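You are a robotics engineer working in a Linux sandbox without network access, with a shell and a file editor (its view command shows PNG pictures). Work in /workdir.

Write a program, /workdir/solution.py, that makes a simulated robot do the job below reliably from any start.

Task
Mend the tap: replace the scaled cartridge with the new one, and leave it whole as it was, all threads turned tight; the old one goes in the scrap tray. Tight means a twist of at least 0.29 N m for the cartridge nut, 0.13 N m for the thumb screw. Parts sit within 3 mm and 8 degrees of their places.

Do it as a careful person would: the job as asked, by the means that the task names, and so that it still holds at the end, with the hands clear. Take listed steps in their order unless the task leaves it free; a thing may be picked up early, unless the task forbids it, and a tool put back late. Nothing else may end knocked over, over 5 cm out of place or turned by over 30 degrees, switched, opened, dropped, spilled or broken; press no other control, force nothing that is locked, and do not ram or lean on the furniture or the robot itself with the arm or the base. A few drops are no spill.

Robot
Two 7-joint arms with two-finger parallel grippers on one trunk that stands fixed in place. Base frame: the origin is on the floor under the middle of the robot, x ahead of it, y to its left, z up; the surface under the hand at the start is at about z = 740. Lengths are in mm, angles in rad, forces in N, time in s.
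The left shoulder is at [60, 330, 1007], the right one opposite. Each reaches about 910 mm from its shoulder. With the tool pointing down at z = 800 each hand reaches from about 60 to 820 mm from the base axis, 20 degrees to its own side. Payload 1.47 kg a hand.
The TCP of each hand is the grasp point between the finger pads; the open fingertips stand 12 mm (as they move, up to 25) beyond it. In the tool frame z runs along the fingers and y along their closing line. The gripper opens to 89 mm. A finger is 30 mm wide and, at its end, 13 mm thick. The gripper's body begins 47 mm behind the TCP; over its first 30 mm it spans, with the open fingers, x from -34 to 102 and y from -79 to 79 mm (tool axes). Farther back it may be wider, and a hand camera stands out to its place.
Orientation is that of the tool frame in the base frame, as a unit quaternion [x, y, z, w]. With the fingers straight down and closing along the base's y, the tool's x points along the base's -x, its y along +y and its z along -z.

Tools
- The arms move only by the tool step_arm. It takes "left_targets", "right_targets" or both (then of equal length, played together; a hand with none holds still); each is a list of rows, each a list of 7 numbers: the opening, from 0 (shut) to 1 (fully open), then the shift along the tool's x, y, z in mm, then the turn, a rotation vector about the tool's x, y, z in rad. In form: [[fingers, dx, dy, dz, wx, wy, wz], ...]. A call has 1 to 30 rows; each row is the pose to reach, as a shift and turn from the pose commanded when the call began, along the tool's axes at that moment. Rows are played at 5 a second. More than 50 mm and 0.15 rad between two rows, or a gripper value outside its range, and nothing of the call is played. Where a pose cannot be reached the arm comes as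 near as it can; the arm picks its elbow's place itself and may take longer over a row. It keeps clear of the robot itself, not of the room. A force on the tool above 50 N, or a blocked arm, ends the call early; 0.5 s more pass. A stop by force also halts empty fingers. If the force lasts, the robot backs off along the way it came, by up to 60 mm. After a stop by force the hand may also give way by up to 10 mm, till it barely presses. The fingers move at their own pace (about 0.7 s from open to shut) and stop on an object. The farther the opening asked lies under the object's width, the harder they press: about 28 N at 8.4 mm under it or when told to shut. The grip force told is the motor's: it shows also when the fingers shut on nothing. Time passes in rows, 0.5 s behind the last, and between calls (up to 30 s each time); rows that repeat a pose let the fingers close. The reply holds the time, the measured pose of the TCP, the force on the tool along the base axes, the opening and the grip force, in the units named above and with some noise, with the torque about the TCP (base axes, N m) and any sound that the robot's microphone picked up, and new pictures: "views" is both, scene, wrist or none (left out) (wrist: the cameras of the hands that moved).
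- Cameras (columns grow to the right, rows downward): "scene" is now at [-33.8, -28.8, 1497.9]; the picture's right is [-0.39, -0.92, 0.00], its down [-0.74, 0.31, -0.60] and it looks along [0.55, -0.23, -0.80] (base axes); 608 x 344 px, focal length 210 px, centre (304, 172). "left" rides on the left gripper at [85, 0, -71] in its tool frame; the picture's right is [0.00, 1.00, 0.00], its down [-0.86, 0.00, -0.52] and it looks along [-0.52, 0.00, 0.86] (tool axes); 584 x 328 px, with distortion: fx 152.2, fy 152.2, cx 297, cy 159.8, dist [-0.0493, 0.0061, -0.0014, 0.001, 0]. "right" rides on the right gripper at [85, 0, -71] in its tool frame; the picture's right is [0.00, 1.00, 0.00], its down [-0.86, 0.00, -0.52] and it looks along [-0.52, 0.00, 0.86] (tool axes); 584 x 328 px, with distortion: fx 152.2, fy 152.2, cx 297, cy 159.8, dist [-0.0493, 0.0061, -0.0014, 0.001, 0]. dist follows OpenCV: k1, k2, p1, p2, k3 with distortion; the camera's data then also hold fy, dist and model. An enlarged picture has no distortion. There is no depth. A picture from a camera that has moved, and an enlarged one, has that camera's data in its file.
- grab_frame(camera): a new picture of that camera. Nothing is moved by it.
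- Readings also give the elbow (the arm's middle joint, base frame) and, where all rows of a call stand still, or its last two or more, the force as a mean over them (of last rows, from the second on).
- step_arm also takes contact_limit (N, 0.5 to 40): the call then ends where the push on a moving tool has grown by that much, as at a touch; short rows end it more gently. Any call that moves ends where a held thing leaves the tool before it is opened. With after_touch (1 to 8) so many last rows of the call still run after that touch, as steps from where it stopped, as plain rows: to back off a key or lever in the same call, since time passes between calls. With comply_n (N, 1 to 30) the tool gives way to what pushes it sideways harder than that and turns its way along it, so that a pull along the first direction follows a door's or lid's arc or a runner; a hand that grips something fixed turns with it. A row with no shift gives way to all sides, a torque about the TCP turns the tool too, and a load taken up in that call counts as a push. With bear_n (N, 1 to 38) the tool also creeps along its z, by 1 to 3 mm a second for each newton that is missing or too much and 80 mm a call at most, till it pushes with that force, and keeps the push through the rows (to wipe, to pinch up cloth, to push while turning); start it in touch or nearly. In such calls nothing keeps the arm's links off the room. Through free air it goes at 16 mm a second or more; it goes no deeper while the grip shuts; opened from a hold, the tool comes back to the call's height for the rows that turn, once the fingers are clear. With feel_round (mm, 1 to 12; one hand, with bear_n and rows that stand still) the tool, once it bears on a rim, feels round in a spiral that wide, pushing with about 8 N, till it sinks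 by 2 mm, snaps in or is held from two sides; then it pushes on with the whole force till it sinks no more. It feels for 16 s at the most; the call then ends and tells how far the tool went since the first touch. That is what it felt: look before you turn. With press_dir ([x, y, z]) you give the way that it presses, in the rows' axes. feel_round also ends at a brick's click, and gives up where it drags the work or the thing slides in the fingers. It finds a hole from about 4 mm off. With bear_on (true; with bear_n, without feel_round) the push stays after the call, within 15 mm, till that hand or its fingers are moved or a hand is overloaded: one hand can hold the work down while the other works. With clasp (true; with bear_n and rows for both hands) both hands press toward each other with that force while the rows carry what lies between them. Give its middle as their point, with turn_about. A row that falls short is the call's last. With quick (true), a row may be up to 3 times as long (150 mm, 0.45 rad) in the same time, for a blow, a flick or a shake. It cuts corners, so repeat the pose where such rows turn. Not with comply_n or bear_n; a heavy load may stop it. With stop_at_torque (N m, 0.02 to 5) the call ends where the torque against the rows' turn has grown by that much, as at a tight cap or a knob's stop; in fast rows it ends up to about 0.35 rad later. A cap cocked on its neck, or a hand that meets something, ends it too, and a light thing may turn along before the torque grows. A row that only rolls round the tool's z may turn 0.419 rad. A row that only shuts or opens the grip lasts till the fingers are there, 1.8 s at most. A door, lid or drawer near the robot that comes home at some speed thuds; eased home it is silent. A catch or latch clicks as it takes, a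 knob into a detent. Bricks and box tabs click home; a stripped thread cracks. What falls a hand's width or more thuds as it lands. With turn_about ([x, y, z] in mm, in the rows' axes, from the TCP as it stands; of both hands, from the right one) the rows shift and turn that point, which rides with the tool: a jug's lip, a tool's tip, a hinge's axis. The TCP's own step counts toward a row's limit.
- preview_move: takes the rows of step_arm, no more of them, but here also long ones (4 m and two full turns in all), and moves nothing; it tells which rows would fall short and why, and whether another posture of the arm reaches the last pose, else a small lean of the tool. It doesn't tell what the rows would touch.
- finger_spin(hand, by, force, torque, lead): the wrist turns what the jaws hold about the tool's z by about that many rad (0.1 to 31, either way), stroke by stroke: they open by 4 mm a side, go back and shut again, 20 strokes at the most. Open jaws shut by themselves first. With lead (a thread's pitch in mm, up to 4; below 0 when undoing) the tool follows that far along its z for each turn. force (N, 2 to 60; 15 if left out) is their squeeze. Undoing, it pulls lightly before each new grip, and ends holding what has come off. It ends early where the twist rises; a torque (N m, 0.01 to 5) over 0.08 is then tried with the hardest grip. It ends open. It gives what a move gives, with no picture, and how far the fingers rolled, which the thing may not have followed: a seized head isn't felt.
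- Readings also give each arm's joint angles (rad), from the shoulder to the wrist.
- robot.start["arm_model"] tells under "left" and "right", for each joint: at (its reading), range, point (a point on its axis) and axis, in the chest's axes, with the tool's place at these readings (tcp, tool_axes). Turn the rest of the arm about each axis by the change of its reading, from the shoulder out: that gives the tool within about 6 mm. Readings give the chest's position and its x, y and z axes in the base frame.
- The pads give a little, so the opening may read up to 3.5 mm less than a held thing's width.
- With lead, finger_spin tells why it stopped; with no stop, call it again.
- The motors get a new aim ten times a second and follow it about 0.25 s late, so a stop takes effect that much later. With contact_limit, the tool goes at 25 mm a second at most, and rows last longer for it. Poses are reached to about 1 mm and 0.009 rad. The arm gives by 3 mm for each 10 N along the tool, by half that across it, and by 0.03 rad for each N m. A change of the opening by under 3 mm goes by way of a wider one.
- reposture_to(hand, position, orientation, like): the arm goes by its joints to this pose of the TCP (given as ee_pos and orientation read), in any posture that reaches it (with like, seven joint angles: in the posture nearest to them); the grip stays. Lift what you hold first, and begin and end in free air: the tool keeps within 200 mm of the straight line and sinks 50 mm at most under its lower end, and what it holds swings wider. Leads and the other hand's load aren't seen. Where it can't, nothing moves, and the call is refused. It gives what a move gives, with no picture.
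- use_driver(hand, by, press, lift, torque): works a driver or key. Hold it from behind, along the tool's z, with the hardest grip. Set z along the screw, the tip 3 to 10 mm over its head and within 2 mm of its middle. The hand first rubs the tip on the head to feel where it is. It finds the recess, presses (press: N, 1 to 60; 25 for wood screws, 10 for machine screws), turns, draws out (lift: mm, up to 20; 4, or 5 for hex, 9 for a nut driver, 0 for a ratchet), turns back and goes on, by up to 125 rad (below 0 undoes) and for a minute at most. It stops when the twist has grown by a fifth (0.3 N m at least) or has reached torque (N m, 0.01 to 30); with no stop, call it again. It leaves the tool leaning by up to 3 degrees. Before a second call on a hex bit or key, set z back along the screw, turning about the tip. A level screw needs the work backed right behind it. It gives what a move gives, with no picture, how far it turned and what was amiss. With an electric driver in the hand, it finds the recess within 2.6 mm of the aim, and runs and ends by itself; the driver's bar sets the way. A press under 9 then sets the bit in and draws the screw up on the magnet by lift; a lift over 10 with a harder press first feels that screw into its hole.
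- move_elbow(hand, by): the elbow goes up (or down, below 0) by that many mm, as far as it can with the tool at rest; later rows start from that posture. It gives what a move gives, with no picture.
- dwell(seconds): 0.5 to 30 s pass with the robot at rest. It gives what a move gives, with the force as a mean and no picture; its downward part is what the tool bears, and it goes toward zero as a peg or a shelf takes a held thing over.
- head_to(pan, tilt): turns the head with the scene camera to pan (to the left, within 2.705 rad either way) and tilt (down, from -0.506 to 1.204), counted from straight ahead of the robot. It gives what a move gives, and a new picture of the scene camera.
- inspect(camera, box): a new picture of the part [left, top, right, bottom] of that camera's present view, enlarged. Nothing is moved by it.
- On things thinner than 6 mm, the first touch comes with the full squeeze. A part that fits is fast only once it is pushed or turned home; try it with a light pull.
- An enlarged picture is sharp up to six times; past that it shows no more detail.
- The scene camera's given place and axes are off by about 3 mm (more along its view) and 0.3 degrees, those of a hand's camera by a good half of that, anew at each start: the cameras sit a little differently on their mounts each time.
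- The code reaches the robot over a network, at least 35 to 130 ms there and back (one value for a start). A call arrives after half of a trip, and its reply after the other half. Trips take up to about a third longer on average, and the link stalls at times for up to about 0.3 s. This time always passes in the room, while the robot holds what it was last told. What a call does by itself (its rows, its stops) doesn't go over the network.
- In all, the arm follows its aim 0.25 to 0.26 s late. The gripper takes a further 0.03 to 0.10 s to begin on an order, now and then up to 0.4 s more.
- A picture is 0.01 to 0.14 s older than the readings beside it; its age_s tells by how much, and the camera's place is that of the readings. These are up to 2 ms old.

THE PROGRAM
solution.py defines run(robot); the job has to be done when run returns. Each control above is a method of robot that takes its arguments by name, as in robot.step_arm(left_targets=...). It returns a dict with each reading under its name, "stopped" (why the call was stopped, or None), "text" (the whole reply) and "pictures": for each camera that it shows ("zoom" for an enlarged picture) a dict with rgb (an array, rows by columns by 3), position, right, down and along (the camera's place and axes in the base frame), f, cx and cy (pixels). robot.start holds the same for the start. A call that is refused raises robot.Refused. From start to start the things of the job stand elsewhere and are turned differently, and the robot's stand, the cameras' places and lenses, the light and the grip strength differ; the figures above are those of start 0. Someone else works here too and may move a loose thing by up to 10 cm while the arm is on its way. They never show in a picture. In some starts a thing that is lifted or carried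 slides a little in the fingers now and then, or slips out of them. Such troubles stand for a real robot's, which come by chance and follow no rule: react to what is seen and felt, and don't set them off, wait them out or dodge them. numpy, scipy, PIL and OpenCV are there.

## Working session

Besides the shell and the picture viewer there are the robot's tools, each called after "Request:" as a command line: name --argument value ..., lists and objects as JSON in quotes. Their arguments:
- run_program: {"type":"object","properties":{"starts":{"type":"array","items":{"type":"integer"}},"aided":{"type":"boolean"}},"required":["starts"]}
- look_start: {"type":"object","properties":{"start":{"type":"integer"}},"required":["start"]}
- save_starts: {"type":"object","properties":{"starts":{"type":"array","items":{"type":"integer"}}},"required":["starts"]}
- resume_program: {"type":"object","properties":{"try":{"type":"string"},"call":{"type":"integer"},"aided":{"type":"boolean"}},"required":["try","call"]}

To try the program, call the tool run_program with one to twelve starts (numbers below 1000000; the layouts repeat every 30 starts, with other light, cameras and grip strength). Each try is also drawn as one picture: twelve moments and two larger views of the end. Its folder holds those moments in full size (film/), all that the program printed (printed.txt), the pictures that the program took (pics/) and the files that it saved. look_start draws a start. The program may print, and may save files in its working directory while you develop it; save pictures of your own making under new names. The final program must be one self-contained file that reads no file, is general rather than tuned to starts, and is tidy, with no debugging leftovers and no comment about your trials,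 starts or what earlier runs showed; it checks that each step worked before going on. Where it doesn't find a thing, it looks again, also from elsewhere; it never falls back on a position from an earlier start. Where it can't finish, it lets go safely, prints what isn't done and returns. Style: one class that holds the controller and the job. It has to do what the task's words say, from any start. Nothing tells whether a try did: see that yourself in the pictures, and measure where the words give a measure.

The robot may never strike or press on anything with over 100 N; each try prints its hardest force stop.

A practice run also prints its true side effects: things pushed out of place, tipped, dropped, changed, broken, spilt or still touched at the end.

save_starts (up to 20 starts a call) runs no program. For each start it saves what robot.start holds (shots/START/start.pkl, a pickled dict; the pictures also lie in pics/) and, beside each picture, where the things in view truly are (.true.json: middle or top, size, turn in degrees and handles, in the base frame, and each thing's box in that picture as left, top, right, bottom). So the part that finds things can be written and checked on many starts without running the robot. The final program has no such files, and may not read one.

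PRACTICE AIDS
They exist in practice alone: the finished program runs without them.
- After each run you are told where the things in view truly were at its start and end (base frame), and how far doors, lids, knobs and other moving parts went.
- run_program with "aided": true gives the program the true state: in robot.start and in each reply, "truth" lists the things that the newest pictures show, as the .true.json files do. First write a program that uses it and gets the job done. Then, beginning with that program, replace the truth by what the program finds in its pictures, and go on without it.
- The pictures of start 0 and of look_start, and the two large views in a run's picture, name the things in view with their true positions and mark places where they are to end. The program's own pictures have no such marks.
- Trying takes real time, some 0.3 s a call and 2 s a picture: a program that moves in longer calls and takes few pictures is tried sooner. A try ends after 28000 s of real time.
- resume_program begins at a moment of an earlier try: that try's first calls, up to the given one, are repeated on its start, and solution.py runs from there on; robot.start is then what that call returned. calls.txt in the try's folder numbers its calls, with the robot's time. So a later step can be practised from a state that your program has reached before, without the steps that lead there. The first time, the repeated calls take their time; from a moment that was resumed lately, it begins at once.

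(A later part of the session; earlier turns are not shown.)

```bash
cd /workdir; sed -n 690,1060p solution.py
```

```text
    return found


# ---------------------------------------------------------------- the job

def part(label, seat, width, tips, waist, entry, loose=0.0, pitch=0.0, tight=0.0, angles=None, ends=()):
    """What the hands need to know of a part.

    seat: its height over the table when home; tips, waist: how far over its underside the fingertips
    end when it stands, and where they take it when it lies; entry, loose: how far over its seat it
    meets a narrow fit, and is let go; angles: where the camera may be, counted from its key or arm;
    ends: other points at which it can be drawn out of a tight place.
    """
    return SimpleNamespace(label=label, seat=seat, width=width, tips=tips, waist=waist, entry=entry,
                           loose=loose, pitch=pitch, tight=tight, angles=angles, ends=ends)


KEYED = (0, 0.3, -0.25, 0.6, PI, PI + 0.35, PI - 0.35, PI + 0.7, PI - 0.7)
ALONG_ARM = [(x, 0, 12) for x in (42, 54, 66, 78)]
ALONG_STEM = [(0, 0, z) for z in (44, 56, 66)]
ALL_ROUND = tuple(sorted(np.arange(-11, 13) * PI / 12, key=abs))
PARTS = {
    "screw": part("thumb screw", 129.0, 22.0, 15.0, 18.5, 13.0, loose=3.2, pitch=0.8, tight=0.13),
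    "lever": part("lever", 125.0, 39.0, 2.5, 8.5, 16.0, angles=(0, 0.3, -0.25, PI, PI + 0.3, PI - 0.3),
                  ends=ALONG_ARM),
    "dome": part("cover dome", 88.0, 50.0, 8.0, 21.0, 26.0, loose=10.0, angles=ALL_ROUND),
    "nut": part("cartridge nut", 92.0, 45.0, 3.5, 14.0, 16.0, loose=4.6, pitch=1.5, tight=0.29),
    "old": part("old cartridge", 75.0, 34.0, 28.0, 26.0, 26.0, ends=ALONG_STEM),
    "new": part("new cartridge", 75.0, 34.0, 23.0, 26.0, 26.0, loose=3.0, angles=KEYED, ends=ALONG_STEM),
}
COLOURS = {"new": "blue", "tray": "red", "board": "wood"}
SIDES = {"left": 1, "right": -1}
WRIST = np.array([0.0, 0.0, -247.0])
FOREARM = grid_on((-40, -55, -65), (300, 55, -20), 22)
ROUGH_TABLE_HEIGHT = 740.0
CELL = 3.0
ROLL_LIMIT = 2.8
SHORTEST_STRETCH, LONGEST_STRETCH = 138.0, 647.0
CONVINCING, SURE = 0.33, 0.39
STEEPEST = 1.12
ASIDE = [side * angle for angle in (0.9, 1.15, 0.65, 1.4, 1.65, 1.88) for side in (1, -1)]
PAD_POINTS = [(x, depth) for x in (0, 3, -3, 5.5, -5.5, 8, 11) for depth in (13, 10, 7, 5, 3.5)]


def angle_in(grasp):
    """The angle between a held part's axis and the back of the hand."""
    return lean((grasp[0], -grasp[1]))


def tool_at_rest(name, grasp, point, yaw, slant):
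    """The pose of the tool that rests a part on a point, with its axis leaning by slant."""
    axes = turn_z(yaw) @ FINGERS_DOWN
    tilt = tilt_to(axes @ grasp[1][:, 2])
    axes = turn(-tilt * (1 - slant / max(np.linalg.norm(tilt), 1e-9))) @ axes
    return chain(resting(name, point, axes @ grasp[1]), inverse(grasp))


def overhang(name, grasp, slant):
    """How far over a surface a part has to be let go for the hand to stay clear of that surface."""
    tool = tool_at_rest(name, grasp, np.zeros(3), 0.0, slant)
    return max(0.0, 1.5 - place(tool, hand_shape(round(PARTS[name].width)).points)[:, 2].min())


class TapMender:
    """Takes the tap apart from the top, swaps the cartridge and builds it up again.

    The left hand does the work and the right one takes the old cartridge to the tray. Each part is measured
    before it is gripped, in the fingers and after it is let go; a step that fails is begun again from what is seen.
    """

    def __init__(self, robot):
        self.robot, self.state = robot, dict(robot.start)
        self.aims, self.openings, self.lenses, self.mounts, self.shoulders = {}, {}, {}, {}, {}
        for hand in SIDES:
            self.hand = hand
            picture = robot.start["pictures"][hand]
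            self.aims[hand], self.openings[hand] = self.stance(), FULL_OPENING
            lens = self.lenses[hand] = lens_of(picture)
            lens.camera = chain(inverse(self.tool()), (picture["position"], camera_axes(picture)))
            lens.balance = balance_of(picture)
            self.mounts[hand] = np.r_[lens.camera[0], 0, 0, 0]
            self.shoulders[hand] = np.add(self.state["chest position"], np.dot(
                robot.start["arm_model"][hand]["point"][0], self.state["chest axes"]))
        self.trust = dict.fromkeys(SIDES, 1)
        self.table = ROUGH_TABLE_HEIGHT
        self.poses, self.last_seen, self.fallen, self.doubted = {}, {}, set(), set()
        self.stations, self.references = [], []
        self.grid = self.mat = self.on_table = None
        self.held = self.grasp = self.girth = None
        self.misses, self.berth, self.dice = 0, 1.0, np.random.default_rng(0)
        self.troubles = RuntimeError, ValueError, IndexError, robot.Refused

    # ------------------------------------------------------------ the arms

    def call(self, control, **arguments):
        reply = getattr(self.robot, control)(**arguments)
        self.state.update(reply)
        return reply

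    def reading(self, name):
        return self.state[f"{self.hand}_{name}"]

    def tool(self):
        return np.array(self.reading("ee_pos"), float), Rotation.from_quat(self.reading("orientation")).as_matrix()

    def stance(self):
        """The measured stance; the last joint tells in which turn its yaw lies."""
        tool = self.tool()
        roll = SIDES[self.hand] * (PI + self.reading("joint angles")[6])
        return stance_of(tool, bearing(tool[0] - self.reading("elbow")) + roll)

    def middle_yaw(self, point):
        return bearing(point - self.shoulders[self.hand]) + SIDES[self.hand] * PI

    def stance_for(self, pose):
        return stance_of(pose, self.middle_yaw(pose[0]))

    def stretch(self, pose):
        """How far the wrist is from the shoulder."""
        wrist = local(pose, self.shoulders[self.hand]) - WRIST
        return float(np.hypot(np.hypot(*wrist[:2]) - 76, wrist[2]))

    def reaches(self, pose):
        roll = self.stance_for(pose)[5] - self.middle_yaw(pose[0])
        body = [np.zeros(3), *(shoulder for hand, shoulder in self.shoulders.items() if hand != self.hand)]
        return (SHORTEST_STRETCH < self.stretch(pose) < LONGEST_STRETCH and abs(roll) < ROLL_LIMIT - 0.04
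                and all(apart(place(pose, WRIST), point) > 190 for point in body))

    def within_reach(self, pose, lowest):
        while self.stretch(pose) > LONGEST_STRETCH and pose[0][2] > lowest + 2:
            pose = raised(pose, -2)
        return pose

    def rows(self, stances):
        start = pose_of(self.aims[self.hand])
        return [[float(value) for value in (min(self.openings[self.hand] / FULL_OPENING, 1), *local(start, stance[:3]),
                                            *turn_of(start[1].T @ pose_of(stance)[1]))] for stance in stances]

    def follow(self, wanted, broke_off):
        """Keep track of the commanded stance, from which all rows count. The readings scatter about it."""
        aim, actual = wanted.copy(), self.stance()
        moved = np.linalg.norm(wanted[:3] - self.aims[self.hand][:3]) > 3
        actual[:3] -= np.multiply(self.reading("ft_force"), [0.15, 0.15, 0.3])
        if broke_off or np.linalg.norm(actual[:3] - aim[:3]) > 4:
            along = slice(0, 3) if apart(actual, aim) > 1.8 else slice(2, 3)
            aim[along], self.trust[self.hand] = actual[along], 1
        elif moved and np.linalg.norm(self.reading("ft_force")) < 2.5:
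            self.trust[self.hand] = min(self.trust[self.hand] + 1, 4)
            aim += (self.stance() - aim) / self.trust[self.hand]
        if np.abs(actual[3:] - aim[3:]).max() > 0.03:
            aim[3:] = actual[3:]
        self.aims[self.hand] = aim

    def play(self, stances, **guards):
        """Go through the stances. Tells whether a guard ended the move; any other stop is a failure."""
        for first in range(0, len(stances), 30):
            batch = stances[first:first + 30]
            targets = {f"{self.hand}_targets": self.rows(batch)}
            stopped = self.call("step_arm", views="none", **targets, **guards)["stopped"]
            self.follow(batch[-1], stopped or "bear_n" in guards)
            if self.held and (self.reading("width") < self.girth - 4 or "left the tool" in (stopped or "")):
                self.lose_part()
            if stopped and not guards:
                raise RuntimeError(f"the {self.hand} arm was stopped: {stopped}")
            if stopped:
                return True
            exact = (self.held or "contact_limit" in guards) and "bear_n" not in guards
            if exact and np.linalg.norm(self.tool()[0] - batch[-1][:3]) > 14:
                raise RuntimeError(f"the {self.hand} arm does not reach")
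        return False

    def lose_part(self):
        name, self.held = self.held, None
        self.last_seen[name] = place(self.tool(), self.grasp[0])
        self.fallen.add(name)
        raise RuntimeError(f"the {PARTS[name].label} slipped out of the fingers")

    def move(self, pose, stride=40, hold=0, **guards):
        stances = between(self.aims[self.hand], stance_of(pose, self.aims[self.hand][5]), stride)
        return self.play(stances + stances[-1:] * hold, **guards)

    def shift(self, up=0.0, roll=0.0, stride=40, hold=0, **guards):
        stances = between(self.aims[self.hand], self.aims[self.hand] + [0, 0, up, 0, 0, roll], stride)
        return self.play(stances + stances[-1:] * hold, **guards)

    def grip(self, opening):
        self.openings[self.hand] = min(opening, FULL_OPENING)
        self.shift()

    def gap(self, points, ignore=()):
        """How far points are from the known things. A part that is missing may stand high on the tap."""
        least = 60.0
        perched = [(SHAPES[name], raised(self.seat(name), 22)) for name in self.missing() if name not in ignore]
        for solid, pose in self.things(*ignore) + perched:
            near = points[np.linalg.norm(points - place(pose, solid.middle), axis=1) < solid.size + least]
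            least = distance_to(solid, local(pose, near)).min(initial=least)
        return least

    def missing(self):
        return [name for name in PARTS if name in self.last_seen and name not in self.poses and name != self.held]

    def forearm(self, tool):
        """Points on the forearm's underside, at the lowest that it may lie; none while the wrist is high."""
        wrist = place(tool, WRIST)
        toward = self.shoulders[self.hand] - wrist
        axes = turn_z(bearing(toward)) @ turn_y(-np.arcsin(toward[2] / np.linalg.norm(toward)))
        return place((wrist, axes), FOREARM if wrist[2] < self.table + 235 else FOREARM[:0])

    def clearance(self, tool, opening=None, ignore=(), empty=False):
        """How far the hand, and what it holds, is from the things and the table, where a missing part may stand.
        Thin things could pass between the hand's points, so their edges are tried against its blocks as well."""
        hand = hand_shape(round(self.reading("width") if opening is None else opening))
        load = [place(self.grasp, SHAPES[self.held].points[::2])] if self.held and not empty else []
        points = np.concatenate([place(tool, np.concatenate([hand.points, *load])), self.forearm(tool)])
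        thin = [distance_to(hand, local(tool, place(pose, SHAPES[name].points[::3]))).min()
                for name, pose in self.poses.items()
                if name in ("lever", "tray") and name not in ignore and np.linalg.norm(pose[0] - tool[0]) < 220]
        return min(self.gap(points, ignore), points[:, 2].min() - self.table - 75 * bool(self.missing()), *thin)

    def crossing_height(self):
        """The least height at which the tool crosses the table."""
        if self.held:
            return self.table + max(25.0, place(self.grasp, SHAPES[self.held].points)[:, 2].max()) + 55
        return self.table + 115

    def way_to(self, pose):
        """Stances that lead up, across and down to a pose, clear of what is in the way."""
        def over(stance, height):
            return np.r_[self.within_reach((at(stance, height), pose_of(stance)[1]), stance[2])[0], stance[3:]]

        def clear_height(one, other, least, margins):
            return next((height for margin in margins for height in np.arange(least, least + 200, 7)
                         if all(self.clearance(pose_of(stance), width) > margin
                                for stance in between(over(one, height), over(other, height), 15))), least + 200)

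        width = self.reading("width") if self.held else self.openings[self.hand]
        start, goal = self.aims[self.hand].copy(), self.stance_for(pose)
        low, high = sorted((start, goal), key=lambda stance: stance[2])
        spare, rolled = 0.14 * apart(low, high) / 40 + 0.3, low.copy()
        rolled[5] = np.clip(np.clip(low[5], high[5] - spare, high[5] + spare),
                            *(self.middle_yaw(low[:3]) + np.array([-ROLL_LIMIT, ROLL_LIMIT])))
        far = apart(low, high) > 50
        least = max(high[2], self.crossing_height() * far)
        rolling = clear_height(low, rolled, low[2] if self.held else least, [7])
        crossing = clear_height(rolled, high, max(rolling, least), [20, 7] if self.held and far else [7])
        corners = [low, over(low, rolling), over(rolled, rolling), over(rolled, crossing), over(high, crossing), high]
        corners = corners if low is start else corners[::-1]
        return [stance for one, other in zip(corners, corners[1:]) if np.abs(one - other).max() > 0.01
                for stance in between(one, other, 30 if self.held else 45)] + [goal]

    def stopover(self, pose):
        """A held part is carried low, and changes its height close beside the tap. Gives the pose there, or None."""
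        def clear(one, other):
            return all(self.clearance(pose_of(stance)) > 10 for stance in between(one, other, 20))

        low, high = sorted((self.aims[self.hand], self.stance_for(pose)), key=lambda stance: stance[2])
        least = max(low[2], self.crossing_height())
        if high[2] < least + 45 or apart(low, high) < 130:
            return None
        stops = [np.r_[at(high[:3] + level(angle) * far, least + more), high[3:]]
                 for more in (0, 20) for far in (75, 95, 115) for angle in np.arange(12) * PI / 6]
        stops.sort(key=lambda stop: apart(low, stop) + 4 * apart(stop, high) + 6 * stop[2])
        return next((pose_of(stop) for stop in stops
                     if self.reaches(pose_of(stop)) and clear(stop, np.r_[at(stop, high[2]), stop[3:]])
                     and clear(stop, np.r_[at(low, stop[2]), low[3:]])), None)

    def travel(self, pose, opening=None):
        if opening is not None:
            self.openings[self.hand] = min(opening, FULL_OPENING)
        twist = abs(self.reading("joint angles")[2])
        if twist > 2.4 and apart(self.tool()[0], pose[0]) > 50 if self.held else twist > 1.0:
            self.unwind()
        stop = self.stopover(pose) if self.held else None
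        if stop:
            self.play(self.way_to(stop))
        self.play(self.way_to(pose))
        if not self.held and self.reaches(pose) and apart(self.tool()[0], pose[0]) > 30:
            self.unwind()
            self.play(self.way_to(pose))

    def unwind(self):
        """Bring the arm back to its middle posture, high over the table, where the upper arm stands upright."""
        shoulder = self.shoulders[self.hand]
        direction = bearing(self.aims[self.hand][:3] - shoulder)
        point = at(shoulder + level(direction) * 430, self.table + 310)
        axes = turn_z(self.middle_yaw(point)) @ FINGERS_DOWN
        self.play(self.way_to((point, axes)))
        self.call("move_elbow", hand=self.hand, by=300)
        with suppress(self.robot.Refused):
            self.call("reposture_to", hand=self.hand, position=point.tolist(),
                      orientation=Rotation.from_matrix(axes).as_quat().tolist(),
                      like=[-SIDES[self.hand] * direction, 0, 0, 1.85, 0, 1.3, 0])
        self.follow(self.stance(), True)

    def use(self, hand):
        """Work with this hand from now on; the other one draws back to its own side."""
        if hand != self.hand:
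            self.stand_by()
            self.hand = hand

    def stand_by(self):
        side = SIDES[self.hand]
        self.travel((at(self.shoulders[self.hand] + [240, side * 220, 0], self.table + 360),
                     turn_z(side * 1.3) @ FINGERS_DOWN), FULL_OPENING)

    # ------------------------------------------------------------ looking

    def things(self, *but):
        return [(SHAPES[name], pose) for name, pose in self.poses.items() if name not in but]

    def held_thing(self):
        return [(SHAPES[self.held], chain(self.tool(), self.grasp))] if self.held else []

    def picture(self, centre, half):
        """An enlarged view about a pixel of the hand's camera, half as many pixels to each side."""
        lens = self.lenses[self.hand]
        half = np.minimum(half * lens.size / lens.size[1], lens.size / 2)
        centre = np.clip(centre, half, lens.size - half)
        reply = self.robot.inspect(camera=self.hand, box=[int(x) for x in (*(centre - half), *(centre + half))])
        return make_view(reply["pictures"]["zoom"], self.tool(), self.reading("width"), self.mounts[self.hand],
                         lens.balance)

    def look(self, point, radius):
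        lens, point = self.lenses[self.hand], local(self.tool(), point)
        return self.picture(project(lens, point), max(radius / pixel_size(lens, point), 24))

    def overview(self, station):
        hand, position, yaw = station
        self.use(hand)
        self.travel(self.within_reach((position, turn_z(yaw) @ FINGERS_DOWN), self.table + 200),
                    None if self.held else FULL_OPENING)
        lens = self.lenses[hand]
        return self.picture(lens.centre - [0, 0.17 * lens.focal], 0.55 * lens.focal)

    def find_tap(self):
        """Find the tap roughly, by its plate, from above the table. A weak fit needs a second view that agrees."""
        fits = []
        for y in (60, -50, 240, 150):
            station = ("left", np.array([360.0, y, self.table + 410]), 0.0 if y < 200 else 0.4)
            view = self.overview(station)
            poses = [(np.array([520.0, y - 60, self.table]), turn_z(PI + angle)) for angle in np.arange(-3, 4) * 0.15]
            shifts = level_grid(np.arange(-230, 231, 7), np.arange(-330, 331, 7)).reshape(-1, 3)
            pose, score = spot_standing(view, SHAPES["body"], poses, shifts, count=8)
            confirmed = any(apart(pose[0], other[0]) < 12 and min(score, its) > CONVINCING for other, its in fits)
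            if score > 0.5 or confirmed:
                self.poses["body"] = pose
                self.poses.update({name: self.seat(name) for name in PARTS if name != "new"})
                self.stations, self.references = [station], [view]
                return
            fits.append((pose, score))
        raise RuntimeError("the tap was not found")

    def put_tap(self, pose):
        """Give the tap a new pose; the parts on it go along."""
        change = chain(pose, inverse(self.poses["body"]))
        self.poses.update({name: chain(change, its) for name, its in self.poses.items() if self.on_tap(its[0])})
        self.poses["body"], self.table = pose, pose[0][2]

    def watch_tap(self):
        """Look whether the tap still stands where it was measured, and measure it anew if it doesn't."""
        tap = self.poses["body"]
        self.use("left")
        view = self.overview(("left", tap[0] + UP * 270, self.middle_yaw(tap[0])))
        pose, score = spot_standing(view, SHAPES["body"], [spun(tap, angle) for angle in np.arange(-3, 4) * 0.15],
                                    level_shifts(126, 6), count=4)
        if score > CONVINCING and np.abs(place(pose, BOLTS) - place(tap, BOLTS)).max() > 1.8:
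            self.put_tap(pose)
            self.calibrate("left", [(-2.0, 0), (0, 0), (2.0, 0)], (3, 3, 0.01, 0.03), 0.01)

    def seat(self, name):
        return raised(self.poses["body"], PARTS[name].seat)
```

```bash
cd /workdir; awk '{printf "%s:%s%s ", $1, $2, substr($4,1,1)}' runs/043_start2041/calls.txt | tr ' ' '\n' | sed -n 395,560p | tr '\n' ' '; echo; echo; awk '{printf "%s:%s%s ", $1, $2, substr($4,1,1)}' runs/043_start2042/calls.txt | tr ' ' '\n' | sed -n 150,215p | tr '\n' ' '; echo; cat dev/build.sh; cat dev/off.py; cat dev/lg.sh; ls dev
```

```text
395:804.5s 396:805.3s 397:806.1s 398:806.9s 399:807.9s 400:809.0s 401:810.4s 402:810.5i 403:812.4s 404:813.2s 405:814.1s 406:815.6s 407:816.4s 408:817.2s 409:821.3s 410:821.4i 411:824.6s 412:824.7i 413:827.3s 414:827.4i 415:829.6s 416:829.7i 417:833.0s 418:834.4s 419:835.7s 420:836.8s 421:840.5s 422:841.4s 423:842.4s 424:846.1s 425:847.3s 426:851.1s 427:851.9s 428:852.9s 429:856.5s 430:857.5s 431:858.3s 432:862.1s 433:862.9s 434:864.4s 435:868.1s 436:869.3s 437:870.1s 438:873.9s 439:874.7s 440:875.7s 441:879.4s 442:880.4s 443:881.1s 444:885.0s 445:886.2s 446:887.5s 447:889.2s 448:889.3i 449:890.8s 450:892.7s 451:893.5s 452:894.5s 453:895.5s 454:896.7s 455:898.1s 456:899.4s 457:900.4s 458:904.2s 459:905.0s 460:906.0s 461:909.8s 462:911.0s 463:914.7s 464:915.5s 465:916.5s 466:920.3s 467:921.3s 468:925.0s 469:925.8s 470:927.2s 471:930.9s 472:931.9s 473:935.6s 474:936.4s 475:937.8s 476:941.5s 477:942.5s 478:945.5s 479:946.3s 480:947.3s 481:950.2s 482:951.3s 483:952.1s 484:952.9s 485:953.7s 486:954.5s 487:955.5s 488:956.6s 489:957.9s 490:958.0i 491:960.0s 492:960.8s 493:961.8s 494:963.2s 495:964.0s 496:964.8s 497:969.0s 498:969.1i 499:972.4s 500:972.5i 501:974.6s 502:974.7i 503:977.9s 504:979.3s 505:980.5s 506:981.5s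 507:985.3s 508:986.1s 509:987.1s 510:990.9s 511:991.9s 512:992.8s 513:996.5s 514:997.4s 515:998.4s 516:1002.0s 517:1003.0s 518:1003.8s 519:1007.6s 520:1008.4s 521:1009.8s 522:1013.4s 523:1014.4s 524:1015.2s 525:1019.0s 526:1019.8s 527:1020.8s 528:1024.6s 529:1025.6s 530:1026.4s 531:1030.2s 532:1031.4s 533:1032.6s 534:1034.1s 535:1034.2i 536:1035.7s 537:1037.7s 538:1038.5s 539:1039.5s 540:1040.4s 541:1041.6s 542:1043.0s 543:1044.2s 544:1046.2s 545:1050.0s 546:1050.8s 547:1052.6s 548:1056.2s 549:1057.2s 550:1060.9s 551:1061.7s 552:1062.7s 553:1066.3s 554:1067.3s 555:1071.0s 556:1071.8s 557:1072.8s 558:1076.4s 559:1077.4s 560:1081.1s 

150:299.1s 151:299.9s 152:303.7s 153:304.9s 154:306.6s 155:311.2s 156:312.4s 157:313.4s 158:314.8s 159:319.1s 160:319.2i 161:322.0s 162:322.1i 163:326.6s 164:326.7i 165:336.3s 166:336.4i 167:336.9i 168:338.3i 169:343.8s 170:343.9i 171:344.1i 172:344.9i 173:346.0i 174:347.2i 175:348.0i 176:353.1s 177:356.4s 178:356.5i 179:356.8i 180:358.8i 181:359.9i 182:361.1i 183:362.3i 184:366.9s 185:369.3s 186:369.4i 187:370.0i 188:371.7i 189:374.9s 190:375.7s 191:377.1s 192:382.0s 193:382.1i 194:384.9s 195:385.0i 196:389.9s 197:390.1i 198:400.2s 199:400.3i 200:400.7i 201:402.1i 202:407.9s 203:408.0i 204:408.4i 205:409.3i 206:410.3i 207:411.3i 208:412.2i 209:417.2s 210:420.5s 211:420.6i 212:420.9i 213:421.8i 214:422.8i 215:423.7i 
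#!/bin/bash
# build.sh [final | experiment files...]
cd /workdir
if [ "$1" = final ]; then cat src/*.py > solution.py; else cat src/*.py dev/trace.py "$@" > solution.py; fi
python3 -c "import ast;ast.parse(open('solution.py').read())" && wc -l solution.py
exec(open('/workdir/dev/lab.py').read())
exec(open('/workdir/src/40_job.py').read())
import pickle
def job_at(run,n):
    s=int(run.split('start')[1])%30
    R=SimpleNamespace(Refused=KeyError,start=pickle.load(open(f'/workdir/shots/{s}/start.pkl','rb')))
    job=TapMender(R); d=json.load(open(f'/workdir/runs/{run}/v{n:03d}.json')); job.hand=d['hand']
    job.poses={k:(np.array(p),np.array(r)) for k,(p,r) in d['poses'].items()}; job.table=job.poses['body'][0][2]
    job.held=d['held']; job.grasp=d['grasp'] and tuple(np.array(x) for x in d['grasp']); job.mounts[job.hand]=np.array(d['mount'])
    job.state[job.hand+'_ee_pos']=d['tcp']; job.state[job.hand+'_orientation']=d['quat']; job.state[job.hand+'_width']=d['width']
    job.aims[job.hand]=job.stance_for(job.tool())
    tap=job.poses['body'][0]
    job.grid=level_grid(tap[0]+np.arange(-330,261,3),tap[1]+np.arange(-540,721,3),job.table)
    r=job.grid-tap; job.mat=(r[...,0]>-237)&(r[...,0]<200)&(r[...,1]>-400)&(r[...,1]<540); job.on_table=((r[...,0]>-230)&(r[...,0]<250)).astype(np.float32)
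    return job
def view(run,n): return load(f'/workdir/runs/{run}/v{n:03d}')
def fits(run): return [json.loads(l) for l in open(f'/workdir/runs/{run}/fits.jsonl')]
def P(f): return np.array(f['p']),np.array(f['R'])
#!/bin/bash
# lg.sh run from to [grep -v pattern]
awk -v a=$2 -v b=$3 '$1>=a && $1<=b' /workdir/runs/$1/log.txt | sed -e 's/the force on the tool changed by as much as was asked.*/TOUCH/' -e "s/{'contact_limit': \([0-9.]*\)}/cl\1/" -e 's/stopped in row \([0-9]*\) ([a-z]* hand):/r\1/' -e 's/ tilt / t/' -e 's/ age 0//' -e 's/  */ /g' -e 's/\[ /[/g' -e "s/left hand out of reach, approached as far as the arm can/OOR/" | grep -v "${4:-^$}" | cut -c1-${W:-190}
a1.py
base.py
build.sh
cal0.py
cal1.py
drop.py
drop2.py
drop3.py
drops.py
e1.py
e10.py
e2.py
e3.py
e4.py
e5.py
e6.py
e7.py
e8.py
e9.py
ed.py
fit.py
geo.py
girth.py
hand.py
hough.py
lab.py
lg.sh
mc.py
mont.py
mounts.pkl
moved.py
off.py
p1.py
pairs.py
slips.py
spots.py
steep.py
sum.py
t1.py
t10.py
t11.py
t12.py
t13.py
t14.py
t15.py
t16.py
t17.py
t18.py
t19.py
t2.py
t20.py
t21.py
t3.py
t30.py
t31.py
t32.py
t33.py
t34.py
t35.py
t36.py
t4.py
t40.py
t41.py
t42.py
t43.py
t44.py
t45.py
t46.py
t5.py
t50.py
t6.py
t7.py
t8.py
t9.py
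tapmove.py
trace.py
tw.py
```

```bash
cd /workdir; sed -n 1460,1692p solution.py
```

```text
        self.nudge(name, pose)

    def pick_up(self, name, pose):
        data = PARTS[name]
        tool, play = self.grip_for(name, pose)
        self.misses += 1
        if tool is None or (self.misses > 2 and not self.on_tap(pose[0])):
            self.misses = 0
            (self.nudge if tool else self.make_room)(name, pose)
            raise RuntimeError(f"the fingers had no room at the {data.label}")
        inner = local(tool, place(pose, np.concatenate([SHAPES[name].points, SHAPES[name].skin])))
        top, narrowest = inner[np.abs(inner[:, 0]) < 20, 2].min(), np.ptp(inner[np.abs(inner[:, 0]) < 13, 1])
        self.travel(behind(tool, tip_depth(data.width) - top + 8), data.width + play)
        if self.move(tool, stride=5, contact_limit=5):
            self.shift(up=2.5)
        grasp = chain(inverse(self.tool()), pose)
        self.grip(0)
        if not min(data.width, narrowest) - 5 < self.reading("width") < data.width + 4.5:
            raise RuntimeError(f"the fingers did not close on the {data.label}")
        self.hold(name, grasp)
        start = raised(pose_of(self.aims[self.hand]), 3)
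        end = None if self.on_tap(pose[0]) else self.way_out(start)
        if end:
            self.move(start)
            self.move(end, stride=5, contact_limit=8)

    def hold(self, name, grasp):
        """Note a part as held; the fingers have centred it and set its axis square to their closing line."""
        centre = middle_of(name, grasp) * [1, 0, 1]
        axis = grasp[1][:, 2] * [1, 0, 1]
        axes = turn(np.cross(grasp[1][:, 2], axis / np.linalg.norm(axis))) @ grasp[1]
        self.held, self.grasp = name, (centre - axes[:, 2] * SHAPES[name].middle[2], axes)
        self.girth = self.reading("width")
        self.poses.pop(name, None)
        self.fallen.discard(name)
        self.misses = 0

    def way_out(self, tool):
        """Where something overhangs the held part: the nearest level shift of the tool from which it can go up."""
        def clear(shifts):
            return all(self.clearance((tool[0] + shift, tool[1])) > least for shift in shifts)

        least, rise = min(self.clearance(tool), 2) - 1, UP * np.arange(0, 80, 8)[:, None]
        if clear(rise):
            return None
        shifts = (level(angle) * far for far in (16, 28, 40, 55, 70) for angle in np.arange(12) * PI / 6)
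        return next(((tool[0] + shift, tool[1]) for shift in shifts
                     if clear(np.linspace(0, 1, 8)[:, None] * shift) and clear(0.85 * shift + rise)), None)

    def clear_over(self, tool, least):
        """The lowest pose straight over this one, by least or more, at which the hand and its part are clear."""
        poses = [raised(tool, height) for height in np.arange(least, 95, 2.0)]
        return next((pose for pose in poses if self.clearance(pose) > 8), poses[-1])

    def lift(self):
        if self.move(self.clear_over(pose_of(self.aims[self.hand]), 15), stride=6, contact_limit=35):
            raise RuntimeError(f"the {PARTS[self.held].label} is stuck")

    def let_go(self):
        """Open the fingers and draw back; the part stays where it is."""
        name, tool = self.held, self.tool()
        pose = self.poses[name] = chain(tool, self.grasp)
        self.held = None
        self.move((tool[0] + UP * 0.3, pose_of(self.aims[self.hand])[1]))
        self.grip(PARTS[name].width + 14)
        self.draw_back(tip_depth(PARTS[name].width) - local(tool, place(pose, SHAPES[name].points))[:, 2].min() + 8)

    def draw_back(self, distance):
        tool = pose_of(self.aims[self.hand])
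        self.move(self.within_reach(behind(tool, distance), tool[0][2]), stride=20)

    def hand_pose(self, point, yaw, slant=0.0):
        return raised(tool_at_rest(self.held, self.grasp, point, yaw, slant), overhang(self.held, self.grasp, slant))

    def yaw_at(self, point, slant, hover, margin, ignore=(), regrip=False):
        """A yaw with which the hand can rest its part on a point, if need be to grip it anew, or None.
        A hand that leans steeply does so to the side, where the wrist is far from its limits."""
        middle = self.middle_yaw(point)
        steep = abs(angle_in(self.grasp) - slant) > 0.4
        yaws = sorted(middle + np.linspace(-2.6, 2.6, 15), key=lambda yaw: abs(yaw - self.aims[self.hand][5]))
        for yaw in middle + np.array(ASIDE) if steep else yaws:
            tool = raised(self.hand_pose(point, yaw, slant), hover)
            cramped = steep and (self.stretch(tool) < 300 or not self.reaches(behind(tool, 50)))
            if (self.reaches(tool) and not cramped
                    and self.clearance(tool, PARTS[self.held].width + 14, ignore) > margin
                    and (not regrip or self.could_regrip(resting(self.held, point, tool[1] @ self.grasp[1])))):
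                return yaw
        return None

    def could_regrip(self, pose):
        """Whether the hand would get its best grip on the held part if that lay so, or a little turned."""
        origin, axes = raised(next(self.ways_to_grip(self.held, pose))[0], 20)
        tools = [(origin, turn_z(angle) @ axes) for angle in (-0.4, 0, 0.4)]
        opening = PARTS[self.held].width + 16
        return all(self.reaches(tool) and self.clearance(tool, opening, empty=True) > 8 for tool in tools)

    def free_spots(self, name):
        """Points on the bare mat with room for a part and the fingers; first those near the tap, but away from
        a fallen part."""
        bare = self.mat.astype(np.uint8)
        for solid, pose in self.things("leaflet"):
            cv2.fillConvexPoly(bare, cv2.convexHull(self.cells(place(pose, solid.extremes)).astype(np.int32)), 0)
        room = cv2.distanceTransform(np.pad(bare, 1), cv2.DIST_L2, 5)[1:-1:5, 1:-1:5].ravel() * CELL
        points, need = self.grid[::5, ::5].reshape(-1, 3), 52
        owner = self.shoulders["right" if name == "old" else "left"]
        offsets = points - self.poses["body"][0]
        cost = (np.linalg.norm(offsets, axis=1) + 3 * np.maximum(70 - room, 0)
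                + 2 * np.maximum(-170 - offsets[:, 0], 0) + 4 * np.maximum(offsets[:, 0], 0))
        for other in self.fallen & set(self.poses):
            cost += 8 * np.maximum(220 - np.linalg.norm(points - self.poses[other][0], axis=1), 0)
        return [points[i] for i in np.argsort(cost) if room[i] > need and 250 < apart(points[i], owner) < 690]

    def is_bare(self, points):
        """Whether the mat shows at these points, as far as they are in sight."""
        view = self.look(points.mean(0), 90)
        points = points[in_sight(view, points, self.things() + self.held_thing())]
        return len(points) < 10 or lookup(colour_map(view, "green"), project(view, points)).mean() > 0.8

    def set_down(self, point, yaw, slant=0.0):
        self.travel(raised(self.hand_pose(point, yaw, slant), 22))
        self.in_hand()
        tool = self.hand_pose(point, yaw, slant)
        self.move(raised(tool, 12), stride=10, contact_limit=4)
        self.move(raised(tool, -30), stride=3, contact_limit=2.5)
        name = self.held
        if name in TOP_MARKS and angle_in(self.grasp) > 0.4:
            self.doubted.add(name)
        self.let_go()
        axes = self.poses[name][1] @ turn_y(0.1 * (name == "lever"))
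        self.poses[name] = resting(name, point, axes)

    def park(self):
        """Put the held part down: the screw in its socket, the old cartridge in the tray, else on the mat."""
        slant = self.slant_for(self.held, self.grasp)
        if self.held == "screw" and slant == 0 and self.hand == "left":
            self.put_in_socket()
        elif self.held == "old" and self.hand == "right":
            self.put_in_tray(slant)
        else:
            self.put_on_mat(slant)

    def put_on_mat(self, slant):
        tried = []
        for point in self.free_spots(self.held):
            if any(apart(point, other) < 35 for other in tried):
                continue
            tried.append(point)
            yaw = self.yaw_at(point, slant, 14, 10, regrip=slant >= PI / 2 and self.held != "old")
            if yaw is not None:
                self.travel(raised(self.hand_pose(point, yaw, slant), 50))
                if self.is_bare(point + level_shifts(40, 5)):
                    return self.set_down(point, yaw, slant)
        raise RuntimeError(f"there is no free place for the {PARTS[self.held].label}")

    def find_tray(self):
        self.last_seen["tray"] = self.poses.get("tray", self.poses["body"])[0]
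        pose = next(self.search("tray"), None)
        if pose is None:
            raise RuntimeError("the scrap tray was not found")
        self.poses["tray"] = pose

    def put_in_tray(self, slant):
        def aim():
            middle, shoulder = place(self.poses["tray"], UP * 4), self.shoulders[self.hand]
            return middle + level(bearing(shoulder - middle)) * np.clip(apart(shoulder, middle) - 680, 0, 22)

        for _ in range(3):
            yaws = (self.yaw_at(aim(), slant, 10, 4, ignore) for ignore in ((), ("tray",)))
            yaw = next((yaw for yaw in yaws if yaw is not None), None)
            if yaw is None:
                raise RuntimeError("the scrap tray is out of reach")
            self.travel(raised(self.hand_pose(aim(), yaw, slant), 55))
            view = self.look(aim(), 110)
            pose = spot([view], SHAPES["tray"], [self.poses["tray"]], level_shifts(24, 3), (10, 10, 0, 0, 0, 0.2),
                        self.held_thing())[0]
            if colour_share(view, SHAPES["tray"], pose, self.held_thing()) > 0.8:
                self.poses["tray"] = pose
                return self.set_down(aim(), yaw, slant)
            self.find_tray()
        raise RuntimeError("the scrap tray does not show where it was seen")

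    def lower_into(self, tool, entry, force):
        """Lower the held part along a vertical to a pose of the tool. Gives how far short of it the tool stopped."""
        if not self.move(raised(tool, entry + 2.5), stride=5, contact_limit=force):
            self.move(raised(tool, -4), stride=3, contact_limit=force)
        return self.tool()[0][2] - tool[0][2]

    def fit_socket(self, view, guess):
        return spot([view], SHAPES["socket"], [guess], level_shifts(14, 1), (3, 3, 0.2, 0, 0, 0),
                    self.things("socket", "screw"))

    def find_socket(self):
        """Find the kit board, and the screw's socket at one of its ends."""
        for board in self.search("board"):
            self.poses["board"] = board
            guesses = [(place(spun(board, angle), SOCKET_ON_BOARD), np.eye(3)) for angle in (0, PI)]
            pose, score = best_of(self.fit_socket(self.look(guess[0], 40), guess) for guess in guesses)
            if score > SURE:
                self.poses["socket"] = pose
                return
        raise RuntimeError("the socket for the thumb screw was not found")

    def socket_in_place(self):
        """Measure the socket from close by. Where the held screw hides it, only the touch can tell."""
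        socket = self.poses["socket"]
        view = self.look(socket[0] + UP * 12, 30)
        pose, score = self.fit_socket(view, socket)
        if score > CONVINCING:
            self.poses["socket"] = pose
        shown = in_sight(view, place(socket, SHAPES["socket"].points), self.held_thing()).mean()
        return score > CONVINCING or shown < 0.6

    def put_in_socket(self):
        """Stand the screw in its socket, and let go only when it has sunk in."""
        for attempt in range(12):
            yaw = self.yaw_at(self.poses["socket"][0] + UP * SCREW_IN_SOCKET, 0.0, 7, 2, ("socket",))
            if yaw is None:
                raise RuntimeError("there is no room for the hand at the socket")
            self.travel(raised(self.hand_pose(self.poses["socket"][0], yaw), 32))
            if not self.socket_in_place():
                self.find_socket()
                continue
            self.in_hand()
            aside = level(2.4 * attempt) * 0.45 * np.sqrt(attempt)
            point = self.poses["socket"][0] + UP * SCREW_IN_SOCKET
            if self.lower_into(self.hand_pose(point + aside, yaw), 13, 3) < 7.5:
                self.let_go()
                self.poses["screw"] = point, np.eye(3)
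                return
            self.shift(up=18, stride=10)
        raise RuntimeError("the thumb screw did not go into its socket")

    def take(self, name, pose):
```

```bash
cd /workdir; sed -n 1200,1325p solution.py; cat dev/trace.py
```

```text
    def hand_for(self, name, point):
        """The left hand, or for the old cartridge the right, unless only the other one reaches."""
        first, second = ("right", "left") if name == "old" else ("left", "right")
        return first if apart(point, self.shoulders[first]) < max(705, apart(point, self.shoulders[second])) else second

    def look_at(self, name, pose, yaw=None, shun=()):
        """Hold the camera over a thing, on a side from which it shows well, and take a picture."""
        solid, others = SHAPES[name], self.things(name)
        points, choices = place(pose, solid.points), []
        above = at(middle_of(name, pose), points[:, 2].max() + 42)
        wish = self.aims[self.hand][5] if yaw is None else self.middle_yaw(above) + wrap(yaw - self.middle_yaw(above))
        for angle in [wish, *(self.middle_yaw(above) + np.linspace(-2.6, 2.6, 9))]:
            tool = (above, turn_z(angle) @ FINGERS_DOWN)
            while self.clearance(tool, FULL_OPENING) < 12 and tool[0][2] < above[2] + 200:
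                tool = raised(tool, 10)
            cost = (10 * (1 - unhidden(points, place(tool, self.mounts[self.hand][:3]), others).mean())
                    + 0.5 * abs(angle - wish) + 0.02 * (tool[0][2] - above[2]) + 100 * (not self.reaches(tool))
                    + sum(6 * max(0, 1.5 - abs(wrap(angle - stance_of(view.tool, 0)[5]))) for view in shun))
            choices.append((cost, tool))
        self.travel(min(choices, key=lambda choice: choice[0])[1], FULL_OPENING)
        return self.look(place(pose, solid.middle), solid.size + 25)

    def examine(self, name, guess):
        """Measure a part near a guess; gives its pose and a score. One clear view will do for a part that stands
        where it was left, beyond doubt. Any other counts as missing, and is measured from two sides."""
        solid, others, views = SHAPES[name], self.things(name), []
        self.use(self.hand_for(name, guess[0]))
        yaw = bearing(-guess[1][:, 0]) if PARTS[name].angles and lean(guess) < 0.45 else None
        angles, tilt = ((0, 0.1, -0.1), 0.04) if name == "lever" else ((0,), 0.01)
        for _ in range(3):
            views.insert(0, self.look_at(name, guess, yaw, shun=views))
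            pose, score = spot(views[:1], solid, [spun(guess, angle) for angle in angles], level_shifts(14, 1),
                               (3, 3, 0.3, tilt, tilt, 0.1), others)
            as_left = name in self.poses.keys() - self.doubted and lean(guess) < 0.2 and apart(pose[0], guess[0]) < 4
            if not (as_left and 0.75 * CONVINCING < score <= SURE):
                break
        if not (as_left and score > SURE):
            self.poses.pop(name, None)
            self.doubted.discard(name)
            anew = self.rests_near(name, views[0], place(guess, solid.middle), max(0.8 * solid.size, 20))
            pose, score = best_of([(pose, score), anew])
            if score < 0.7 * CONVINCING:
                return pose, score
            views = [self.look_at(name, pose, shun=views[:1]), views[0]]
            pose, score = spot_any_way(views, name, pose, others)
            if lean(pose) < 0.07 and name != "lever":
                pose = refine(views, solid, righted(pose), (3, 3, 3, 0, 0, 0.1), others)[0]
            score *= self.could_rest(name, pose)
        while name == "new" and lean(pose) < 0.45 and score > CONVINCING:
            pose, clear = turn_to_key(views[::-1], pose, others)
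            if clear > CONVINCING or len(views) > 3:
                break
            views.insert(0, self.look_at(name, pose, shun=views))
        return pose, score

    def could_rest(self, name, pose):
        """Whether a part may have this pose: not under its floor, not drawn on the leaflet and, unless it is
        upright, not deep in another thing. A cartridge cannot lie on the tap."""
        points = place(pose, SHAPES[name].points)
        if name in ("old", "new") and lean(pose) > 1.2 and self.on_tap(middle_of(name, pose)):
            return False
        if "leaflet" in self.poses:
            ahead, aside, _ = local(self.poses["leaflet"], points.mean(0))
            if ahead < PARTS[name].width / 4 and abs(aside) < LEAFLET[1][1]:
                return False
        lowest = points[self.over_table(points), 2].min(initial=middle_of(name, pose)[2] - 5)
        if lean(pose) < 0.6:
            return lowest > min(self.seat(name)[0][2], *self.floors_near(name, pose[0])) - 7
        return lowest > min(self.floors_near(name, at(pose[0], self.table))) - 7 and self.gap(points, (name,)) > -12

    def cells(self, points):
        return (points[:, :2] - self.grid[0, 0, :2]) / CELL

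    def over_table(self, points):
        return lookup(self.on_table, self.cells(points)) > 0.5

    def on_tap(self, point):
        return apart(point, self.poses["body"][0]) < 40 and point[2] > self.table + 60

    def guesses(self, name):
        """Yield where to look for a part: where it was left, then on the tap, then all over the table.
        The lever may also hang on the stem by its hole, with its arm down on the spout."""
        if name in self.poses:
            self.last_seen[name] = self.poses[name][0]
            yield self.poses[name]
        if name in self.last_seen:
            self.watch_tap()
            yield raised(self.seat(name), PARTS[name].loose / 2)
            if name == "lever":
                yield chain(self.seat(name), LEVER_HOOKED)
        yield from self.search(name)

    def locate(self, name):
        best, best_score = None, CONVINCING
        for guess in self.guesses(name):
            pose, score = self.examine(name, guess)
            if score > best_score:
                best, best_score = pose, score
            if score > SURE:
                break
        if best is None:
            raise RuntimeError(f"the {PARTS[name].label} was not found")
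        self.poses[name] = best
        return best

    def in_hand(self):
        """Measure how the held part sits in the fingers; it may have slid down or swung about them."""
        solid, tool, others = SHAPES[self.held], self.tool(), self.things()
        expected = chain(tool, self.grasp)
        view = self.look(place(expected, solid.middle) - UP * 4, min(solid.size, 38) + 14)
        spin = 0.08 * (PARTS[self.held].angles is not None)
        pose, score = spot([view], solid, [expected], level_shifts(1.5, 0.5), (0.8, 0.6, 0.3, 0.005, 0.02, spin),
                           others, tool[1], count=2)
        pads = place(tool, UP * 15)
        swings = [turn(tool[1][:, 1] * angle) for angle in np.arange(-4, 5) * 0.1]
        poses = [(pads + swing @ (expected[0] - pads), swing @ expected[1]) for swing in swings]
        shifts = np.array([tool[1][:, 0] * x - UP * z for z in np.arange(-3, 26, 1.0) for x in np.arange(-4, 5, 1.0)])
        slid, slid_score = spot([view], solid, poses, shifts, (2, 0.6, 3, 0.01, 0.1, spin), others, tool[1], count=6)
        if slid_score > score + 0.11:
            pose, score = slid, slid_score
        self.grasp = chain(inverse(tool), pose)
        return score

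    # ------------------------------------------------------------ handling



# ======================= development tracing =======================
import json, time, traceback, functools
np.set_printoptions(precision=1, suppress=True, linewidth=200)
TRUE = {'screw':'thumb screw','lever':'tap lever','dome':'cover dome','nut':'cartridge nut','new':'new cartridge','old':'scaled cartridge','tray':'scrap tray','board':'tap kit board'}
LOG = open('log.txt','w',buffering=1); G = SimpleNamespace(job=None,depth=0,n=0,truth={},view=None,fresh={},hook=None,limit=2500)
def log(*a): print('%4.0f'%(G.job.state['t'] if G.job else 0),' '*G.depth+' '.join(str(x) for x in a),file=LOG)
def note(rep):
    for t in rep.get('truth') or []: G.truth[t['name']]=t; G.fresh[t['name']]=G.n
def fmt(x):
    if isinstance(x,tuple) and len(x)==2 and isinstance(x[1],np.ndarray) and x[1].shape==(3,3):
        return '(%s ln%.2f x%.2f z%.2f)'%(np.asarray(x[0]),lean(x),bearing(x[1][:,0]),bearing(x[1][:,2]))
    if isinstance(x,(float,np.floating)): return '%.2f'%x
    if isinstance(x,(list,tuple)): return '['+' '.join(fmt(y) for y in x)+']'
    if isinstance(x,SimpleNamespace): return 'v%d'%getattr(x,'n',-1)
    return str(x)
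def versus(name,pose):
    t=G.truth.get(TRUE.get(name))
    if not t or pose is None: return ''
    c=place(pose,{'lever':[34,0,8.5],'new':[1.5,0,33],'old':[1.5,0,33],'screw':[0,0,12.5],'dome':[0,0,18],'nut':[0,0,11],'tray':[0,0,15],'board':[0,0,14.5]}[name])
    return 'ERR%s tilt %d/%d dyaw %d age %d'%(c-t['centre'],np.degrees(lean(pose)),t['tilt'],np.degrees(wrap(bearing(pose[1][:,0])-np.radians(t['yaw']-90))),G.n-G.fresh[TRUE[name]])
_spot=spot
def spot(views,solid,poses,shifts,*a,**k):
    t0=time.process_time(); r=_spot(views,solid,poses,shifts,*a,**k); name=next((n for n,s in SHAPES.items() if s is solid),'stem')
    if not getattr(G,'inner',0) and not getattr(G,'quiet',0): log('spot',name,fmt(views),len(poses),fmt(r),versus(name,r[0]) if name in TRUE else '','%.1fs'%(time.process_time()-t0))
    FITS.write(json.dumps(dict(name=name,views=[getattr(v,'n',-1) for v in views],p=np.asarray(r[0][0]).tolist(),R=r[0][1].tolist(),score=r[1]))+'\n')
    return r
FITS=open('fits.jsonl','w',buffering=1)
_any=spot_any_way
def spot_any_way(views,name,*a):
    t0=time.process_time(); G.inner=1; r=_any(views,name,*a); G.inner=0; log('any',name,fmt(views),fmt(r),versus(name,r[0]),'%.1fs'%(time.process_time()-t0)); return r
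_key=turn_to_key
def turn_to_key(*a):
    r=_key(*a); log('key',fmt(r),versus('new',r[0])); return r
def traced(name):
    f=getattr(TapMender,name)
    @functools.wraps(f)
    def g(self,*a,**k):
        log('>',name,self.hand[0],*[fmt(x) for x in a if name!='is_bare']); G.depth+=1
        if name=='calibrate': G.quiet=1
        try: r=f(self,*a,**k)
        except Exception as e:
            G.depth-=1; G.quiet=0; log('!',name,repr(e)[:200]); raise
        G.depth-=1; extra=''
        if name=='calibrate': G.quiet=0; extra=fmt(self.poses['body'])+str(self.mounts[self.hand]*[1,1,1,1e3,1e3,1e3])+versus('screw',self.poses['screw'])
        if name=='in_hand': extra=fmt(self.grasp)+versus(self.held,chain(self.tool(),self.grasp))
        if name=='locate': extra=versus(a[0],r)
        if name=='examine': extra=versus(a[0],r[0])
        if r is not None or extra: log('<',name,fmt(r),extra)
        return r
    setattr(TapMender,name,g)
for _n in 'way_out fasten_lever survey calibrate prepare set_aside unwind put_in_socket put_in_tray scrap_old put_on locate examine make_room nudge socket_in_place watch_tap in_hand pick_up lift let_go set_down park lower_into find_socket park_screw unscrew pull_tight twist_now screw_home insert sits make_safe is_bare find_tray'.split():
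    if hasattr(TapMender,_n): traced(_n)
_call=TapMender.call
def call(self,control,**k):
    G.job=self
    if self.state['t']>G.limit: raise SystemError('too long')
    r=_call(self,control,**k); note(r); h=self.hand; rows=k.get(h+'_targets')
    ex={a:b for a,b in r.items() if a not in('stopped','text','t','pictures','truth') and not a.startswith(('left_','right_','chest','head')) and 'allow a turn' not in a}
    s=self.stance(); G.prev=getattr(G,'want',None)
    if control!='dwell': log('.',control if not rows else len(rows),h[0],s[:3],'t%.2f y%.2f'%(np.hypot(*s[3:5]),s[5]),np.array(self.reading('joint angles')),'F',self.reading('ft_force'),'Mz',self.reading('moment')[2],'w',self.reading('width'),self.reading('grasp_force'),
        {a:b for a,b in k.items() if a not in (h+'_targets','views')} or '',(r['stopped'] or '')[:100],str(ex)[:300] if ex else '')
    if G.hook: G.hook(self)
    return r
TapMender.call=call
_picture=TapMender.picture
def picture(self,*a):
    robot=self.robot
    class Spy:
        def inspect(s,**k): r=robot.inspect(**k); G.n+=1; note(r); s.truth=r.get('truth'); return r
    self.robot=spy=Spy()
    try: v=_picture(self,*a)
    finally: self.robot=robot
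    v.n=G.n; d={x:(b.tolist() if hasattr(b,'tolist') else b) for x,b in v.picture.items() if x!='rgb'}
    d.update(balance=v.balance.tolist(),hand=self.hand,truth=spy.truth,tcp=v.tool[0].tolist(),quat=self.reading('orientation'),width=v.opening,mount=self.mounts[self.hand].tolist(),
             poses={n:[np.asarray(p[0]).tolist(),p[1].tolist()] for n,p in self.poses.items()},held=self.held,grasp=self.held and [self.grasp[0].tolist(),self.grasp[1].tolist()])
    cv2.imwrite('v%03d.png'%G.n,v.picture['rgb'][:,:,::-1]); json.dump(d,open('v%03d.json'%G.n,'w')); return v
TapMender.picture=picture
def run(robot):
    note(robot.start); t0=time.process_time()
    try:
        job=TapMender(robot); G.job=job
        globals().get('experiment',TapMender.work)(job)
    except Exception: log(traceback.format_exc()); print(traceback.format_exc()[-400:])
    print('t %.0f cpu %.0f pics %d'%(job.state['t'],time.process_time()-t0,G.n))
```

```bash
cd /workdir; ls runs/043_start2041 | head -20; ls runs/043_start2041/pics | tail -5; ls runs/043_start2041/pics | wc -l; cat runs/043_start2041/pics/$(ls runs/043_start2041/pics | grep json | tail -1)
```

```text
calls.txt
film
film.png
pics
printed.txt
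solution.py
888_zoom.png
921_zoom.json
921_zoom.png
963_zoom.json
963_zoom.png
248
{"position": [610.5, 28.7, 1007.4], "right": [0.907, 0.4211, 0.0], "down": [0.3602, -0.7758, 0.5182], "along": [0.2182, -0.47, -0.8553], "f": 611.0, "cx": 298.6, "cy": 125.4, "age_s": 0.04}
```

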